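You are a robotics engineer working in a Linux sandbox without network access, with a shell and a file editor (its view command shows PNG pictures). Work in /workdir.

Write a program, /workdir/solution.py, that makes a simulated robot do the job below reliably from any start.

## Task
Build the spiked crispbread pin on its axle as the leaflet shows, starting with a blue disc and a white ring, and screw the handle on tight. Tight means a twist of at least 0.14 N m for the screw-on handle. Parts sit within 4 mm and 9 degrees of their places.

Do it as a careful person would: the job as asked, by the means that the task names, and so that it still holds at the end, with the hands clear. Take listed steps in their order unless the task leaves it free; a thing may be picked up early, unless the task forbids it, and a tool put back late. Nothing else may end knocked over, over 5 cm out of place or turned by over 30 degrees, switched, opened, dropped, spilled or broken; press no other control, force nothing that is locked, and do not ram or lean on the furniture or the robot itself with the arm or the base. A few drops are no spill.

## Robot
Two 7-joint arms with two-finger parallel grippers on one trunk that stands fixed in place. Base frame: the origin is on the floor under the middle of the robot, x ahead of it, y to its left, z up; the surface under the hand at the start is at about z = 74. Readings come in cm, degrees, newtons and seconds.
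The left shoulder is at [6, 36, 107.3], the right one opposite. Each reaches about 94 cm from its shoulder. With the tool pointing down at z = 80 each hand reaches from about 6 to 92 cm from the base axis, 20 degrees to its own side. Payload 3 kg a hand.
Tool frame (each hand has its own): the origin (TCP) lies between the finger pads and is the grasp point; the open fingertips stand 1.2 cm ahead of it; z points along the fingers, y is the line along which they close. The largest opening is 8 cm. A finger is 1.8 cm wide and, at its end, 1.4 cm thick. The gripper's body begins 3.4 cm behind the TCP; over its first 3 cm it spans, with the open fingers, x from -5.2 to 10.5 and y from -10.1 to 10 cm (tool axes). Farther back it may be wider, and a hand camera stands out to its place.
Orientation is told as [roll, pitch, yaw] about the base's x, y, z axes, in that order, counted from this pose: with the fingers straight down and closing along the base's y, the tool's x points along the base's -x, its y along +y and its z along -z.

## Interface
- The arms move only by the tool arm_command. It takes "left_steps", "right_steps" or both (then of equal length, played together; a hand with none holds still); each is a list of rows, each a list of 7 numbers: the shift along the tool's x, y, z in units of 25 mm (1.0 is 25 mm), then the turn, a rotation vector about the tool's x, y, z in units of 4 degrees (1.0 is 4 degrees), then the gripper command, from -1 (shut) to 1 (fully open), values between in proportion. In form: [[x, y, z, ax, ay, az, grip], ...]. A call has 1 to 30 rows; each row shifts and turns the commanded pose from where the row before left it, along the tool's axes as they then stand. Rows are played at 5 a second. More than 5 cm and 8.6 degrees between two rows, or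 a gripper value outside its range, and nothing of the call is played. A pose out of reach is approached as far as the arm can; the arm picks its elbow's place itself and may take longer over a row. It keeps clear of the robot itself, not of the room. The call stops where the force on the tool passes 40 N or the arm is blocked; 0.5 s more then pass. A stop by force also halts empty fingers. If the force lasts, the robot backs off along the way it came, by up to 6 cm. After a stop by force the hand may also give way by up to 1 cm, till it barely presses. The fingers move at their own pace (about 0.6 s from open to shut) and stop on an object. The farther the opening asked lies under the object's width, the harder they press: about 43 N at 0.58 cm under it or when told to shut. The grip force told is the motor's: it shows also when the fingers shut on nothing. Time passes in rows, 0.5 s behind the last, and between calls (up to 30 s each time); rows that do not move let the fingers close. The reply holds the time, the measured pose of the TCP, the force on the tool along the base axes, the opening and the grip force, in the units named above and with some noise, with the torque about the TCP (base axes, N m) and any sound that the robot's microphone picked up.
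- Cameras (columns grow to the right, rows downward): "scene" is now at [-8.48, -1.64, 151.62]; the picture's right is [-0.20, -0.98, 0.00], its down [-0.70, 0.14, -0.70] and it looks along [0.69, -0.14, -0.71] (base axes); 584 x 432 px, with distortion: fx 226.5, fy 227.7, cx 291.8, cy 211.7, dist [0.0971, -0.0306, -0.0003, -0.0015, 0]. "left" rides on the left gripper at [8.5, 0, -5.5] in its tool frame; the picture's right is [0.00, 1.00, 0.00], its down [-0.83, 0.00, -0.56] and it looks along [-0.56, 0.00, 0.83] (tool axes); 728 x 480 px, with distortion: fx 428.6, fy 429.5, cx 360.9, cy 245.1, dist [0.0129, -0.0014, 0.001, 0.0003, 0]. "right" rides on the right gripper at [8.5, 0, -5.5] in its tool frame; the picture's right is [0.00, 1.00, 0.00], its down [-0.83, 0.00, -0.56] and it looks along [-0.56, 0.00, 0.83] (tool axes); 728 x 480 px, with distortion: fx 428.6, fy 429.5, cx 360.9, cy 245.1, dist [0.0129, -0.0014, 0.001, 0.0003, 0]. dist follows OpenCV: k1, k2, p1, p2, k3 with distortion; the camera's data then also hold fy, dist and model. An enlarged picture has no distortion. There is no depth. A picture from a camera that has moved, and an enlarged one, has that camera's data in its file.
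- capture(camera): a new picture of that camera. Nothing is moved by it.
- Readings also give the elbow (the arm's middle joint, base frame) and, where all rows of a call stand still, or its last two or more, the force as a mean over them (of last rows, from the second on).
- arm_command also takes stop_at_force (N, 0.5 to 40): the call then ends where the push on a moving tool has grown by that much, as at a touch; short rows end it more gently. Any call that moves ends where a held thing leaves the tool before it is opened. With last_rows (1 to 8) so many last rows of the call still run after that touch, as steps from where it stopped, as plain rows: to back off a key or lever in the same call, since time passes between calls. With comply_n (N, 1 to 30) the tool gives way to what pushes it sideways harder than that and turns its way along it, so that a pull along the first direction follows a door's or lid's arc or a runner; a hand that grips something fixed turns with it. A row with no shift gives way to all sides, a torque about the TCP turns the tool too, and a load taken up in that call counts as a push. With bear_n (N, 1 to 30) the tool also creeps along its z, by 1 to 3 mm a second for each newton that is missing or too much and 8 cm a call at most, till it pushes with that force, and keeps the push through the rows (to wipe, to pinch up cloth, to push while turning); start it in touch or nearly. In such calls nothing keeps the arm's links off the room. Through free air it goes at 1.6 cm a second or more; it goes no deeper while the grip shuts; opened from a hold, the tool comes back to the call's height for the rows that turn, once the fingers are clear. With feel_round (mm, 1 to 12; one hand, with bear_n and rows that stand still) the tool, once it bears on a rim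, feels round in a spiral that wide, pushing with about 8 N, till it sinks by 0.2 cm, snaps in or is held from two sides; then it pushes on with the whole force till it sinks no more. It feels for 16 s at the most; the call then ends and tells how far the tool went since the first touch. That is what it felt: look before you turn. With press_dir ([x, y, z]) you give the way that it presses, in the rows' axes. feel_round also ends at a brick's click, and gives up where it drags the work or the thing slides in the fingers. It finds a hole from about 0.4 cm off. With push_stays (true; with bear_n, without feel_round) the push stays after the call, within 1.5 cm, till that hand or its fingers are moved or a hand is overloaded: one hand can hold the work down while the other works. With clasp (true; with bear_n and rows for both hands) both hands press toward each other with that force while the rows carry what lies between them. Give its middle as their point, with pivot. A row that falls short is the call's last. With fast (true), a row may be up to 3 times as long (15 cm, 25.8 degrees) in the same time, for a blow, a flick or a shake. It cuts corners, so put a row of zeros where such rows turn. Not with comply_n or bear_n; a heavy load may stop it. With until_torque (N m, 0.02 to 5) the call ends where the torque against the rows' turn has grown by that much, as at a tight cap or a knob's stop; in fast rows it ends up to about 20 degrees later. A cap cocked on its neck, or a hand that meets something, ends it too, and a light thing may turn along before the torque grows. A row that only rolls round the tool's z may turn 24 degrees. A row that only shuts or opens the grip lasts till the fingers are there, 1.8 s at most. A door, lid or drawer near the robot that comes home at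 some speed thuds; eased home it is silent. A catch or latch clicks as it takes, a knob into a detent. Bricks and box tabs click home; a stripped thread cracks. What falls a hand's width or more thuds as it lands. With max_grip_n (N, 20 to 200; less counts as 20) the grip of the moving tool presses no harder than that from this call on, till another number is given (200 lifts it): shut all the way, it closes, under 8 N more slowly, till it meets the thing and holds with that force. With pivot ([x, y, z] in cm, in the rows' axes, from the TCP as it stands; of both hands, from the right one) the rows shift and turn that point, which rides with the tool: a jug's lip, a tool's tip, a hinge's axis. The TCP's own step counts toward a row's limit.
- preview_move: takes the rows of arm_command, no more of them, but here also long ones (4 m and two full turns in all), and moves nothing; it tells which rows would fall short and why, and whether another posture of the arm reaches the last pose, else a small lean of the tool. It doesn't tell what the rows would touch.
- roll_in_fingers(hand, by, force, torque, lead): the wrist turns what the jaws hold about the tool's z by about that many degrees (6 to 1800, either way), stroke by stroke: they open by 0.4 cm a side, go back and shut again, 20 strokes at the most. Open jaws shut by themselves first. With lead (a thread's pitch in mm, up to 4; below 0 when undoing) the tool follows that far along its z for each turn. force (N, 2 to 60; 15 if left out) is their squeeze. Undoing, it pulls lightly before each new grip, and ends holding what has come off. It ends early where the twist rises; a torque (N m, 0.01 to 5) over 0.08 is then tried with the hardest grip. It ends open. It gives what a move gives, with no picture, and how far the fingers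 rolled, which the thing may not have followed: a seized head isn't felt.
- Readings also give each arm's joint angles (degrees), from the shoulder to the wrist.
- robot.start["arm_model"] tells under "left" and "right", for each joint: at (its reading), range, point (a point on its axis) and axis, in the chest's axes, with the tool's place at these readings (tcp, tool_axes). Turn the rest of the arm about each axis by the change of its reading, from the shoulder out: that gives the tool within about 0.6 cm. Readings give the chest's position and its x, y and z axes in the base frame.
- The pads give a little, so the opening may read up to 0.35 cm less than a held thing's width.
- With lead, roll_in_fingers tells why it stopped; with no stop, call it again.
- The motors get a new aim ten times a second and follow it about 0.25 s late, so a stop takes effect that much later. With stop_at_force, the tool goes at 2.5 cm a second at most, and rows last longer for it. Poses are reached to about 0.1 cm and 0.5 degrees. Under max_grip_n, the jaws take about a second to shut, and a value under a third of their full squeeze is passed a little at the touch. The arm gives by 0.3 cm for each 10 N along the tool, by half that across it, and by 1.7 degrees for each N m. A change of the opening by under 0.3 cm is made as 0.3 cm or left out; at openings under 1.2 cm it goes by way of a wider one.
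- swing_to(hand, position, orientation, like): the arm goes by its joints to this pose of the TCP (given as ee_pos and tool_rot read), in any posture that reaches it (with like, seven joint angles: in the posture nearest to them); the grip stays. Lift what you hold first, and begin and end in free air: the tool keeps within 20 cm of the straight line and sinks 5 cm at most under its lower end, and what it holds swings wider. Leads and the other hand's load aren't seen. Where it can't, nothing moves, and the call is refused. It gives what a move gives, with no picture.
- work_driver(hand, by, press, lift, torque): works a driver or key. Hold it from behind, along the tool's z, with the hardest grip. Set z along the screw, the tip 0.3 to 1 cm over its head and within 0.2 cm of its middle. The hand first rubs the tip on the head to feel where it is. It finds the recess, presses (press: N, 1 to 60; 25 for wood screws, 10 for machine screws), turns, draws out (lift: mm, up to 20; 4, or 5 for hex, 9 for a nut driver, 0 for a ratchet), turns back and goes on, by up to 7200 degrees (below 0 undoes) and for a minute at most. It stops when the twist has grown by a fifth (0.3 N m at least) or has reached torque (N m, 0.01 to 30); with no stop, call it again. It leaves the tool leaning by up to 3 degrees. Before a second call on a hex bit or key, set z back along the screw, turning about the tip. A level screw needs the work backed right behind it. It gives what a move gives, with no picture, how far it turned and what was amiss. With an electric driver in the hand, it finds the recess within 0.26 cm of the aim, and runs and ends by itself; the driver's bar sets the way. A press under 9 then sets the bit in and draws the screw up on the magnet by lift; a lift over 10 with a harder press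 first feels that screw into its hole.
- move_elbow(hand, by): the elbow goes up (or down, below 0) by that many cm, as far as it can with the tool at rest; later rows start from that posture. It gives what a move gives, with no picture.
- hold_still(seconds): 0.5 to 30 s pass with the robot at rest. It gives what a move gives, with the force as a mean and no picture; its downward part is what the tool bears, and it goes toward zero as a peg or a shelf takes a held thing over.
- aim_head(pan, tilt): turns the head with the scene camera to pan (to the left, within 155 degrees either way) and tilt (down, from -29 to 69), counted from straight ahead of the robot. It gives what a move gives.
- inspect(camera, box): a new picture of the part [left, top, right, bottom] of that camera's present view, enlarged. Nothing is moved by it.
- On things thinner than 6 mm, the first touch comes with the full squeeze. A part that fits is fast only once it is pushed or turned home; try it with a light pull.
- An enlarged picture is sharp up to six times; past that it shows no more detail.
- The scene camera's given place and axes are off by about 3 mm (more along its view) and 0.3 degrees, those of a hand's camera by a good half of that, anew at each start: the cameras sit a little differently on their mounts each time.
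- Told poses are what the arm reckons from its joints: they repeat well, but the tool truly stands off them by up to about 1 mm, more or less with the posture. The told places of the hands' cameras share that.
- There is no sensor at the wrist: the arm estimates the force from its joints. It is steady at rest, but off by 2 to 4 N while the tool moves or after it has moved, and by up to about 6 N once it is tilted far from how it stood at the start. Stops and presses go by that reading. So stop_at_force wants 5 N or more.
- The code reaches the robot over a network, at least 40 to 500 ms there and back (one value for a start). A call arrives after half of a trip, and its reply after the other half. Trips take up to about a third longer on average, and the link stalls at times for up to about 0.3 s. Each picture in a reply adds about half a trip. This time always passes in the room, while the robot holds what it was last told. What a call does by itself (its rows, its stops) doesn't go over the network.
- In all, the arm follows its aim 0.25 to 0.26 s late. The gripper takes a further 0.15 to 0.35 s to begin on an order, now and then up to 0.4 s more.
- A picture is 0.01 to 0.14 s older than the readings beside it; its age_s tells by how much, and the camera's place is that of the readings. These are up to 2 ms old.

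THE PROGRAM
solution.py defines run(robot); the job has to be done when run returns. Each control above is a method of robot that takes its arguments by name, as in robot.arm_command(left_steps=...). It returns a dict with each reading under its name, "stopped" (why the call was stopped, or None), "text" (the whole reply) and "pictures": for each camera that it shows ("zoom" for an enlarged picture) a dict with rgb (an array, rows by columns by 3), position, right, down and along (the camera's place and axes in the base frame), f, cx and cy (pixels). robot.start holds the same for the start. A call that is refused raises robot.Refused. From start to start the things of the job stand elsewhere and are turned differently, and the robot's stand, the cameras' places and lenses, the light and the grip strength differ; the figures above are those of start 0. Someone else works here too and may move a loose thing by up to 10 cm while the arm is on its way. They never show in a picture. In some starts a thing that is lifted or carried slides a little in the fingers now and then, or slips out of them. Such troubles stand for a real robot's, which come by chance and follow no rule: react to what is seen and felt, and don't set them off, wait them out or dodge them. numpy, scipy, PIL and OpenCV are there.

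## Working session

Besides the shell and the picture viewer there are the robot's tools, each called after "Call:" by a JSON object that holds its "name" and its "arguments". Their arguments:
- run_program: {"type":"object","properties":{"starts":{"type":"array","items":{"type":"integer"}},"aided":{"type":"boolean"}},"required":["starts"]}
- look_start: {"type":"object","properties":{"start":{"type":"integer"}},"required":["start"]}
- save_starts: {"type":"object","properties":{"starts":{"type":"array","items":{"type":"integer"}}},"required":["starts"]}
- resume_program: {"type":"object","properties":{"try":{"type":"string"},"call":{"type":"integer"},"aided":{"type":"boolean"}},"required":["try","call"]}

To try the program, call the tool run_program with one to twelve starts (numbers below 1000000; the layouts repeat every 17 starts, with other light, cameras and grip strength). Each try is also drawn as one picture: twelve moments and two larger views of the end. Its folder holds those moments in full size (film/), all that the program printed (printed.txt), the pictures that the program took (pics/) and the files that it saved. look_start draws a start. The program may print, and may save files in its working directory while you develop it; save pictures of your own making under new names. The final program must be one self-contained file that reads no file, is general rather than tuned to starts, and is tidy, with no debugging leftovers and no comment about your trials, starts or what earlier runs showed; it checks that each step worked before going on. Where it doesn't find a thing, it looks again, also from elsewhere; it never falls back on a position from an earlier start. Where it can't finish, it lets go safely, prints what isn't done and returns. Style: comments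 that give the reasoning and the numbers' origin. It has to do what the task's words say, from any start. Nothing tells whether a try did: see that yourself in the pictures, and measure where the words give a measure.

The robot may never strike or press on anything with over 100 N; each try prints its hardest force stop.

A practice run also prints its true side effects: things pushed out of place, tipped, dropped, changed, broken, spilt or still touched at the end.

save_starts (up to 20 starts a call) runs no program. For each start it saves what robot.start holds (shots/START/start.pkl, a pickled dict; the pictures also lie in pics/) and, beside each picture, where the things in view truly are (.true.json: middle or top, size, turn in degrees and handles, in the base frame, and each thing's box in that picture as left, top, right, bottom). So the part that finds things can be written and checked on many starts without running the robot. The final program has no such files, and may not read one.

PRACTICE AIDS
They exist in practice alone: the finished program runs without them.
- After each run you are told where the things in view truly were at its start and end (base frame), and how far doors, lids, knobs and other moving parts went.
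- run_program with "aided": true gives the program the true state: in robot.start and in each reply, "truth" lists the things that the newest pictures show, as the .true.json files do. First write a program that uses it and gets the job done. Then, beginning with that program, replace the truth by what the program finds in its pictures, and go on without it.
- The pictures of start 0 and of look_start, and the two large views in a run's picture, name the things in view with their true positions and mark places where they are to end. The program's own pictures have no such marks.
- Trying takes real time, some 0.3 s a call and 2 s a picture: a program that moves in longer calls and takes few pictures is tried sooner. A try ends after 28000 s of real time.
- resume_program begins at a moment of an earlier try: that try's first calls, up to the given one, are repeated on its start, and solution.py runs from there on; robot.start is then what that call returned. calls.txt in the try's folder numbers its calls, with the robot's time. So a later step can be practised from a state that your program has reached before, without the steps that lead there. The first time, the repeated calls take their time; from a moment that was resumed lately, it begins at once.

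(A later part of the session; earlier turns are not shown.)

Call:
{"name": "run_program", "arguments": {"starts": [18,19,22,23,24,25,27,29], "aided": true}}

```text
start 18: the program ran to its end; ended at 858 s after 417 calls; force stops 0; side effects: none; picture: runs/014_start18/film.png
truly, at the start (base frame, cm): end disc middle [75.8, -6.7, 74.4], turned 13.0 degrees; white spiked ring middle [43.3, -15.8, 74.5], turned -37.0 degrees; ring spacer middle [53.3, -14.7, 74.4], turned -148.0 degrees; green spiked ring middle [45.3, 4.3, 74.5], turned 129.0 degrees; ring spacer middle [72.6, -34.8, 74.4], turned -12.0 degrees; white spiked ring middle [41.9, -26.9, 74.5], turned -52.0 degrees; ring spacer middle [55.7, 2.0, 74.4], turned -62.0 degrees; green spiked ring middle [56.1, 12.7, 74.5], turned 151.0 degrees; ring spacer middle [50.4, -6.5, 74.4], turned -108.0 degrees; white spiked ring middle [58.1, -23.1, 74.5], turned -38.0 degrees; ring spacer middle [68.7, 28.1, 74.4], turned 120.0 degrees; green spiked ring middle [66.8, 18.2, 74.5], turned -102.0 degrees; end disc middle [61.0, -35.1, 74.4], turned 123.0 degrees; screw-on handle middle [61.2, -46.3, 75.5], turned -72.0 degrees; pin axle middle [62.0, -10.0, 85.4], turned -90.0 degrees
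truly, at the end (base frame, cm): end disc middle [62.0, -10.1, 94.1], turned 9.0 degrees; white spiked ring middle [62.0, -10.0, 87.2], turned -3.0 degrees; green spiked ring middle [62.0, -10.0, 85.2], turned 88.0 degrees; ring spacer middle [61.9, -10.0, 86.2], turned -12.0 degrees; white spiked ring middle [62.0, -10.0, 91.1], turned -2.0 degrees; ring spacer middle [61.9, -10.0, 90.2], turned -37.0 degrees; green spiked ring middle [62.0, -10.0, 89.2], turned 176.0 degrees; ring spacer middle [62.0, -9.9, 84.2], turned -124.0 degrees; white spiked ring middle [62.0, -10.0, 83.2], turned -94.0 degrees; green spiked ring middle [62.0, -10.0, 93.1], turned -94.0 degrees; end disc middle [62.1, -10.0, 82.2], turned 90.0 degrees; screw-on handle middle [62.0, -10.0, 98.3], turned 2.0 degrees
Done: 13 parts are on the axle and the handle took a twist of 0.41 N m.
calls 417 wall 1632s cpu 86s

start 19: the program ran to its end; ended at 1241 s after 669 calls; force stops 0; side effects: none; picture: runs/014_start19/film.png
truly, at the start (base frame, cm): end disc middle [41.8, 10.9, 74.4], turned -128.0 degrees; white spiked ring middle [53.8, 10.5, 74.5], turned -162.0 degrees; ring spacer middle [68.8, -4.4, 74.4], turned 101.0 degrees; green spiked ring middle [56.6, 24.1, 74.5], turned 9.0 degrees; ring spacer middle [55.5, -27.0, 74.4], turned -2.0 degrees; white spiked ring middle [62.2, -42.1, 74.5], turned 6.0 degrees; ring spacer middle [69.8, 8.7, 74.4], turned -82.0 degrees; green spiked ring middle [63.4, -15.8, 74.5], turned 94.0 degrees; ring spacer middle [71.4, -18.6, 74.4], turned -12.0 degrees; white spiked ring middle [67.1, -28.1, 74.5], turned -148.0 degrees; ring spacer middle [61.8, 7.8, 74.4], turned -113.0 degrees; green spiked ring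 middle [45.8, 23.1, 74.5], turned 170.0 degrees; end disc middle [49.2, -14.3, 74.4], turned 133.0 degrees; screw-on handle middle [72.4, -10.9, 75.5], turned 175.0 degrees; pin axle middle [57.0, -5.0, 85.4], turned -90.0 degrees; crispbread pin leaflet middle [88.6, -5.8, 87.3], turned -94.0 degrees
truly, at the end (base frame, cm): end disc middle [57.0, -5.1, 82.2], turned -123.0 degrees; white spiked ring middle [57.0, -5.0, 91.1], turned -90.0 degrees; green spiked ring middle [57.0, -5.0, 85.2], turned -1.0 degrees; white spiked ring middle [57.0, -5.1, 83.2], turned 0.0 degrees; green spiked ring middle [57.0, -5.1, 89.2], turned -89.0 degrees; white spiked ring middle [57.0, -5.0, 87.2], turned -90.0 degrees; green spiked ring middle [57.0, -5.0, 93.1], turned -180.0 degrees; end disc middle [56.9, -5.0, 94.1], turned 117.0 degrees; screw-on handle middle [72.4, -10.9, 75.5], turned 175.0 degrees
t between the fingers.
Trying again: the handle isn't between the fingers.
Trying again: the handle isn't between the fingers.
Trying again: the handle isn't between the fingers.
Trying again: the handle isn't between the fingers.
Trying again: the handle isn't between the fingers.
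Trying again: the handle isn't between the fingers.
Trying again: the handle isn't between the fingers.
Trying again: the handle isn't between the fingers.
Trying again: the handle isn't between the fingers.
Trying again: the handle isn't between the fingers.
Trying again: the handle isn't between the fingers.
Trying again: the handle isn't between the fingers.
Trying again: the handle isn't between the fingers.
Trying again: the handle isn't between the fingers.
Trying again: the handle isn't between the fingers.
Trying again: the handle isn't between the fingers.
Trying again: the handle isn't between the fingers.
Trying again: the handle isn't between the fingers.
Trying again: the handle isn't between the fingers.
Trying again: the handle isn't between the fingers.
Trying again: the handle isn't between the fingers.
Trying again: the handle isn't between the fingers.
Trying again: the handle isn't between the fingers.
Trying again: the handle isn't between the fingers.
Trying again: the handle isn't between the fingers.
Trying again: the handle isn't between the fingers.
Trying again: the handle isn't between the fingers.
Trying again: the handle isn't between the fingers.
Trying again: the handle isn't between the fingers.
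Trying again: the handle isn't between the fingers.
Trying again: the handle isn't between the fingers.
Trying again: the handle isn't between the fingers.
Trying again: the handle isn't between the fingers.
Trying again: the handle isn't between the fingers.
Trying again: the handle isn't between the fingers.
Trying again: the handle isn't between the fingers.
Trying again: the handle isn't between the fingers.
Trying again: the handle isn't between the fingers.
Trying again: the handle isn't between the fingers.
Trying again: the handle isn't between the fingers.
Trying again: the handle isn't between the fingers.
Trying again: the handle isn't between the fingers.
Trying again: the handle isn't between the fingers.
Trying again: the handle isn't between the fingers.
Trying again: the handle isn't between the fingers.
Not done: a step failed again and again. Still to go on the axle: handle. The handle is not screwed tight.
calls 669 wall 1413s cpu 204s

start 22: the program ran to its end; ended at 2104 s after 1003 calls; force stops 0; side effects: none; picture: runs/014_start22/film.png
truly, at the start (base frame, cm): end disc middle [46.1, 5.6, 74.4], turned -75.0 degrees; white spiked ring middle [75.8, -30.3, 74.5], turned 123.0 degrees; ring spacer middle [69.7, -20.6, 74.4], turned -143.0 degrees; green spiked ring middle [54.3, -20.8, 74.5], turned 51.0 degrees; ring spacer middle [70.6, -46.5, 74.4], turned -44.0 degrees; white spiked ring middle [64.3, -34.0, 74.5], turned -31.0 degrees; ring spacer middle [62.2, 24.1, 74.4], turned -152.0 degrees; green spiked ring middle [55.0, 10.7, 74.5], turned 75.0 degrees; ring spacer middle [80.0, -10.5, 74.4], turned 140.0 degrees; white spiked ring middle [70.1, -10.3, 74.5], turned 59.0 degrees; ring spacer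 middle [34.6, 9.7, 74.4], turned 51.0 degrees; green spiked ring middle [68.0, 15.7, 74.5], turned -126.0 degrees; end disc middle [50.0, -38.3, 74.4], turned 152.0 degrees; screw-on handle middle [72.5, -1.0, 75.5], turned -136.0 degrees; pin axle middle [62.0, -10.0, 85.4], turned -90.0 degrees
truly, at the end (base frame, cm): end disc middle [62.0, -10.1, 82.2], turned -80.0 degrees; white spiked ring middle [62.0, -10.0, 87.2], turned 87.0 degrees; green spiked ring middle [62.0, -10.0, 85.2], turned -4.0 degrees; ring spacer middle [61.9, -9.9, 86.2], turned -50.0 degrees; white spiked ring middle [62.0, -10.0, 83.2], turned -93.0 degrees; green spiked ring middle [62.0, -10.0, 89.2], turned 88.0 degrees; white spiked ring middle [62.0, -10.0, 91.1], turned -93.0 degrees; ring spacer middle [62.0, -10.0, 84.2], turned 52.0 degrees; green spiked ring middle [62.0, -10.0, 93.1], turned -92.0 degrees; end disc middle [62.0, -10.0, 94.1], turned 148.0 degrees; screw-on handle middle [62.0, -10.0, 98.3], turned 3.0 degrees
Trying again: the handle is no longer where it was seen.
Trying again: the handle is no longer where it was seen.
Trying again: the handle is no longer where it was seen.
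Trying again: the handle is no longer where it was seen.
Trying again: the handle is no longer where it was seen.
Trying again: the handle is no longer where it was seen.
Trying again: the handle is no longer where it was seen.
Trying again: the handle is no longer where it was seen.
Trying again: the handle is no longer where it was seen.
Trying again: the handle is no longer where it was seen.
Trying again: the handle is no longer where it was seen.
Trying again: the handle is no longer where it was seen.
Trying again: the handle is no longer where it was seen.
Trying again: the handle is no longer where it was seen.
Trying again: the handle is no longer where it was seen.
Trying again: the handle is no longer where it was seen.
Trying again: the handle is no longer where it was seen.
Trying again: the handle is no longer where it was seen.
Trying again: the handle is no longer where it was seen.
Trying again: the handle is no longer where it was seen.
Trying again: the handle is no longer where it was seen.
Trying again: the handle is no longer where it was seen.
Trying again: the handle is no longer where it was seen.
Trying again: the handle is no longer where it was seen.
Trying again: the handle is no longer where it was seen.
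Trying again: the handle is no longer where it was seen.
Trying again: the handle is no longer where it was seen.
Trying again: the handle is no longer where it was seen.
Trying again: the handle is no longer where it was seen.
Trying again: the handle is no longer where it was seen.
Trying again: the handle is no longer where it was seen.
Trying again: the handle is no longer where it was seen.
Trying again: the handle is no longer where it was seen.
Trying again: the handle is no longer where it was seen.
Trying again: the handle is no longer where it was seen.
Trying again: the handle is no longer where it was seen.
Done: 13 parts are on the axle and the handle took a twist of 0.26 N m.
calls 1003 wall 3040s cpu 519s

start 23: the program ran to its end; ended at 160 s after 69 calls; force stops 0; side effects: docker spacer6 is still touched; picture: runs/014_start23/film.png
truly, at the start (base frame, cm): end disc middle [85.2, 46.2, 74.4], turned -169.0 degrees; white spiked ring middle [84.4, -17.1, 74.5], turned 144.0 degrees; ring spacer middle [89.0, -9.0, 74.4], turned 159.0 degrees; green spiked ring middle [71.2, 29.6, 74.5], turned -43.0 degrees; ring spacer middle [67.5, -31.4, 74.4], turned 126.0 degrees; white spiked ring middle [70.3, -9.8, 74.5], turned -59.0 degrees; ring spacer middle [79.0, -4.4, 74.4], turned -134.0 degrees; green spiked ring middle [56.5, 23.9, 74.5], turned -155.0 degrees; ring spacer middle [68.7, 14.2, 74.4], turned 167.0 degrees; white spiked ring middle [54.2, 13.3, 74.5], turned -41.0 degrees; ring spacer middle [76.6, 20.4, 74.4], turned 23.0 degrees; green spiked ring middle [85.5, 26.0, 74.5], turned -172.0 degrees; end disc middle [59.0, 0.0, 74.4], turned 130.0 degrees; screw-on handle middle [59.2, -34.4, 75.5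], turned 30.0 degrees; pin axle middle [72.0, 5.0, 85.4], turned -90.0 degrees
truly, at the end (base frame, cm): end disc middle [85.2, 46.2, 74.4], turned -169.0 degrees; white spiked ring middle [84.4, -17.1, 74.5], turned 144.0 degrees; ring spacer middle [89.0, -9.0, 74.4], turned 159.0 degrees; green spiked ring middle [71.2, 29.6, 74.5], turned -43.0 degrees; ring spacer middle [51.1, -15.0, 74.4], turned 126.0 degrees; white spiked ring middle [70.3, -9.8, 74.5], turned -59.0 degrees; ring spacer middle [78.1, -7.7, 104.1], turned -134.0 degrees; green spiked ring middle [56.5, 23.9, 74.5], turned -155.0 degrees; ring spacer middle [68.7, 14.2, 74.4], turned 167.0 degrees; white spiked ring middle [54.2, 13.3, 74.5], turned -41.0 degrees; ring spacer middle [76.6, 20.4, 74.4], turned 23.0 degrees; green spiked ring middle [85.5, 26.0, 74.5], turned -172.0 degrees; end disc middle [59.0, 0.0, 74.4], turned 130.0 degrees; screw-on handle middle [42.1, 0.1, 75.5], turned 30.0 degrees; pin axle middle [72.0, 5.0, 85.4], turned -90.0 degrees; crispbread pin leaflet middle [105.2, 0.9, 87.3], turned -87.0 degrees
Trying again: there is no room to put the spacer down.
Trying again: there is no room to put the spacer down.
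Trying again: there is no room to put the spacer down.
Trying again: there is no room to put the spacer down.
Trying again: there is no room to put the spacer down.
Trying again: there is no room to put the spacer down.
Trying again: there is no room to put the spacer down.
Trying again: there is no room to put the spacer down.
Trying again: there is no room to put the spacer down.
Not done: a step failed again and again. Still to go on the axle: disc, white, spacer, green, spacer, white, spacer, green, spacer, white, spacer, green, disc, handle. The handle is not screwed tight.
Trying again: there is no room to put the spacer down.
Trying again: there is no room to put the spacer down.
Trying again: there is no room to put the spacer down.
Trying again: there is no room to put the spacer down.
Trying again: there is no room to put the spacer down.
Trying again: there is no room to put the spacer down.
Trying again: there is no room to put the spacer down.
Trying again: there is no room to put the spacer down.
Not done: the hands could not be emptied and drawn back.
calls 69 wall 256s cpu 55s

start 24: the program ran to its end; ended at 1103 s after 559 calls; force stops 1, the hardest at 40 N; side effects: none; picture: runs/014_start24/film.png
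truly, at the start (base frame, cm): end disc middle [64.3, 8.5, 74.4], turned 38.0 degrees; white spiked ring middle [46.5, 7.3, 74.5], turned -146.0 degrees; ring spacer middle [74.1, 8.5, 74.4], turned -123.0 degrees; green spiked ring middle [53.1, 24.8, 74.5], turned -127.0 degrees; ring spacer middle [46.7, -8.7, 74.4], turned 7.0 degrees; white spiked ring middle [58.0, -20.4, 74.5], turned -171.0 degrees; ring spacer middle [64.0, -35.6, 74.4], turned 154.0 degrees; green spiked ring middle [80.7, -14.8, 74.5], turned 61.0 degrees; ring spacer middle [66.4, -19.9, 74.4], turned 0.0 degrees; white spiked ring middle [87.5, -34.4, 74.5], turned -164.0 degrees; ring spacer middle [52.6, -11.1, 74.4], turned 70.0 degrees; green spiked ring middle [81.7, 8.1, 74.5], turned -82.0 degrees; end disc middle [70.6, -44.0, 74.4], turned -26.0 degrees; screw-on handle middle [79.5, -2.7, 75.5], turned 114.0 degrees; pin axle middle [67.0, -10.0, 85.4], turned -90.0 degrees
truly, at the end (base frame, cm): end disc middle [67.1, -10.0, 82.2], turned 29.0 degrees; white spiked ring middle [67.0, -10.0, 87.2], turned -91.0 degrees; green spiked ring middle [67.0, -10.0, 89.2], turned -91.0 degrees; ring spacer middle [67.0, -9.9, 88.2], turned 1.0 degrees; white spiked ring middle [67.0, -10.0, 83.2], turned 178.0 degrees; ring spacer middle [66.9, -10.0, 84.2], turned 155.0 degrees; green spiked ring middle [67.0, -10.0, 85.2], turned 90.0 degrees; ring spacer middle [67.0, -10.0, 86.2], turned -49.0 degrees; white spiked ring middle [67.0, -10.0, 91.1], turned 179.0 degrees; ring spacer middle [67.0, -10.0, 90.2], turned 68.0 degrees; end disc middle [67.0, -10.0, 94.1], turned 6.0 degrees; screw-on handle middle [67.0, -10.0, 98.3], turned 156.0 degrees
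Trying again: the handle is no longer where it was seen.
Trying again: the spacer isn't between the fingers.
Trying again: the left hand didn't get through: stopped in row 4 (left hand): the held thing left the tool; the commanded pose is now the measured one.
Trying again: the disc slipped out of the fingers.
Done: 13 parts are on the axle and the handle took a twist of 0.38 N m.
calls 559 wall 2111s cpu 135s

start 25: the program ran to its end; ended at 1318 s after 636 calls; force stops 1, the hardest at 40 N; side effects: none; picture: runs/014_start25/film.png
truly, at the start (base frame, cm): end disc middle [40.5, 20.0, 74.4], turned -95.0 degrees; white spiked ring middle [36.5, -2.4, 74.5], turned 121.0 degrees; ring spacer middle [81.3, 25.3, 74.4], turned -129.0 degrees; green spiked ring middle [57.7, 11.9, 74.5], turned 86.0 degrees; ring spacer middle [76.0, -18.0, 74.4], turned -103.0 degrees; white spiked ring middle [40.2, -20.4, 74.5], turned 163.0 degrees; ring spacer middle [73.6, 1.4, 74.4], turned -66.0 degrees; green spiked ring middle [79.1, 36.4, 74.5], turned -3.0 degrees; ring spacer middle [49.2, -8.9, 74.4], turned 62.0 degrees; white spiked ring middle [62.4, -15.1, 74.5], turned 35.0 degrees; ring spacer middle [74.0, 21.8, 74.4], turned 72.0 degrees; green spiked ring middle [66.6, 15.7, 74.5], turned 165.0 degrees; end disc middle [56.0, -26.8, 74.4], turned 170.0 degrees; screw-on handle middle [79.7, 14.0, 75.5], turned -46.0 degrees; pin axle middle [62.0, 0.0, 85.4], turned -90.0 degrees
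truly, at the end (base frame, cm): end disc middle [62.1, -0.1, 94.1], turned -98.0 degrees; white spiked ring middle [62.0, 0.0, 83.2], turned 177.0 degrees; green spiked ring middle [62.0, 0.0, 85.2], turned 85.0 degrees; white spiked ring middle [62.0, 0.0, 91.1], turned 177.0 degrees; green spiked ring middle [62.0, 0.0, 89.2], turned -6.0 degrees; white spiked ring middle [62.0, 0.0, 87.2], turned 86.0 degrees; green spiked ring middle [62.0, 0.0, 93.1], turned 87.0 degrees; end disc middle [62.0, -0.1, 82.2], turned 178.0 degrees; screw-on handle middle [62.0, 0.0, 98.3], turned 10.0 degrees
Trying again: the handle is no longer where it was seen.
Trying again: the handle is no longer where it was seen.
Trying again: the handle is no longer where it was seen.
Trying again: the disc slipped out of the fingers.
Trying again: the handle is no longer where it was seen.
Trying again: the handle is no longer where it was seen.
Trying again: the handle is no longer where it was seen.
Trying again: the handle is no longer where it was seen.
Trying again: the handle is no longer where it was seen.
Trying again: the handle is no longer where it was seen.
Trying again: the handle is no longer where it was seen.
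Trying again: the handle is no longer where it was seen.
Trying again: the handle is no longer where it was seen.
Trying again: the right hand didn't get through: stopped in row 13 (right hand): the held thing left the tool; the commanded pose is now the measured one.
Done: 13 parts are on the axle and the handle took a twist of 0.46 N m.
calls 636 wall 2236s cpu 158s

start 27: the program ran to its end; ended at 1097 s after 516 calls; force stops 0; side effects: none; picture: runs/014_start27/film.png
truly, at the start (base frame, cm): end disc middle [83.5, 33.1, 74.4], turned 78.0 degrees; white spiked ring middle [78.7, -15.7, 74.5], turned -80.0 degrees; ring spacer middle [74.1, 18.0, 74.4], turned 115.0 degrees; green spiked ring middle [48.5, -0.6, 74.5], turned -108.0 degrees; ring spacer middle [67.3, 12.8, 74.4], turned -90.0 degrees; white spiked ring middle [43.8, -10.9, 74.5], turned -58.0 degrees; ring spacer middle [48.5, 16.8, 74.4], turned 110.0 degrees; green spiked ring middle [56.9, 5.6, 74.5], turned 83.0 degrees; ring spacer middle [77.9, -30.5, 74.4], turned 2.0 degrees; white spiked ring middle [79.3, 8.0, 74.5], turned 162.0 degrees; ring spacer middle [68.8, 39.5, 74.4], turned 69.0 degrees; green spiked ring middle [73.0, 25.7, 74.5], turned 92.0 degrees; end disc middle [67.8, -38.4, 74.4], turned 114.0 degrees; screw-on handle middle [80.2, -5.3, 75.5], turned 168.0 degrees; pin axle middle [67.0, 0.0, 85.4], turned -90.0 degrees
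truly, at the end (base frame, cm): end disc middle [67.0, 0.0, 94.1], turned 75.0 degrees; white spiked ring middle [67.0, 0.0, 83.2], turned -92.0 degrees; green spiked ring middle [67.0, 0.0, 85.2], turned -93.0 degrees; white spiked ring middle [67.0, 0.0, 87.2], turned -92.0 degrees; green spiked ring middle [67.0, 0.0, 93.1], turned 177.0 degrees; white spiked ring middle [67.0, 0.0, 91.1], turned 178.0 degrees; green spiked ring middle [67.0, 0.0, 89.2], turned 87.0 degrees; end disc middle [67.0, -0.1, 82.2], turned 112.0 degrees; screw-on handle middle [67.0, 0.0, 98.3], turned -17.0 degrees
Trying again: the spacer isn't between the fingers.
Done: 13 parts are on the axle and the handle took a twist of 0.31 N m.
calls 516 wall 2280s cpu 92s

start 29: the program ran to its end; ended at 972 s after 486 calls; force stops 1, the hardest at 40 N; side effects: none; picture: runs/014_start29/film.png
truly, at the start (base frame, cm): end disc middle [65.7, 28.5, 74.4], turned 153.0 degrees; white spiked ring middle [38.1, -14.2, 74.5], turned 174.0 degrees; ring spacer middle [54.4, 7.0, 74.4], turned -90.0 degrees; green spiked ring middle [71.0, 11.5, 74.5], turned 101.0 degrees; ring spacer middle [72.4, 3.6, 74.4], turned -136.0 degrees; white spiked ring middle [72.3, -35.2, 74.5], turned 78.0 degrees; ring spacer middle [57.4, -22.2, 74.4], turned -146.0 degrees; green spiked ring middle [43.9, -3.9, 74.5], turned 1.0 degrees; ring spacer middle [49.9, -38.3, 74.4], turned 29.0 degrees; white spiked ring middle [33.2, -24.7, 74.5], turned -149.0 degrees; ring spacer middle [73.7, -12.9, 74.4], turned -178.0 degrees; green spiked ring middle [69.1, -4.8, 74.5], turned 80.0 degrees; end disc middle [49.1, -23.8, 74.4], turned 146.0 degrees; screw-on handle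 middle [67.2, -18.4, 75.5], turned 7.0 degrees; pin axle middle [57.0, -10.0, 85.4], turned -90.0 degrees
truly, at the end (base frame, cm): end disc middle [57.0, -10.0, 82.2], turned 151.0 degrees; white spiked ring middle [57.0, -10.0, 83.2], turned 177.0 degrees; green spiked ring middle [57.0, -10.0, 89.2], turned 87.0 degrees; white spiked ring middle [57.0, -10.0, 91.1], turned 88.0 degrees; ring spacer middle [56.9, -10.0, 90.2], turned 151.0 degrees; green spiked ring middle [57.0, -10.0, 85.2], turned -1.0 degrees; white spiked ring middle [57.0, -10.0, 87.2], turned -91.0 degrees; ring spacer middle [57.0, -10.0, 84.2], turned 172.0 degrees; green spiked ring middle [57.0, -10.0, 93.1], turned 88.0 degrees; end disc middle [57.1, -10.1, 94.1], turned 128.0 degrees; screw-on handle middle [57.0, -10.0, 98.3], turned 0.0 degrees
Trying again: the handle is no longer where it was seen.
Done: 13 parts are on the axle and the handle took a twist of 0.34 N m.
calls 486 wall 1747s cpu 99s
```

```bash
cd /workdir && ls && wc -l dev/p1.py dev/p2.py dev/p3.py dev/dbg.py
```

```text
build.sh
dev
pics
runs
shots
solution.py
start0
  604 dev/p1.py
  344 dev/p2.py
  640 dev/p3.py
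   58 dev/dbg.py
 1646 total
```

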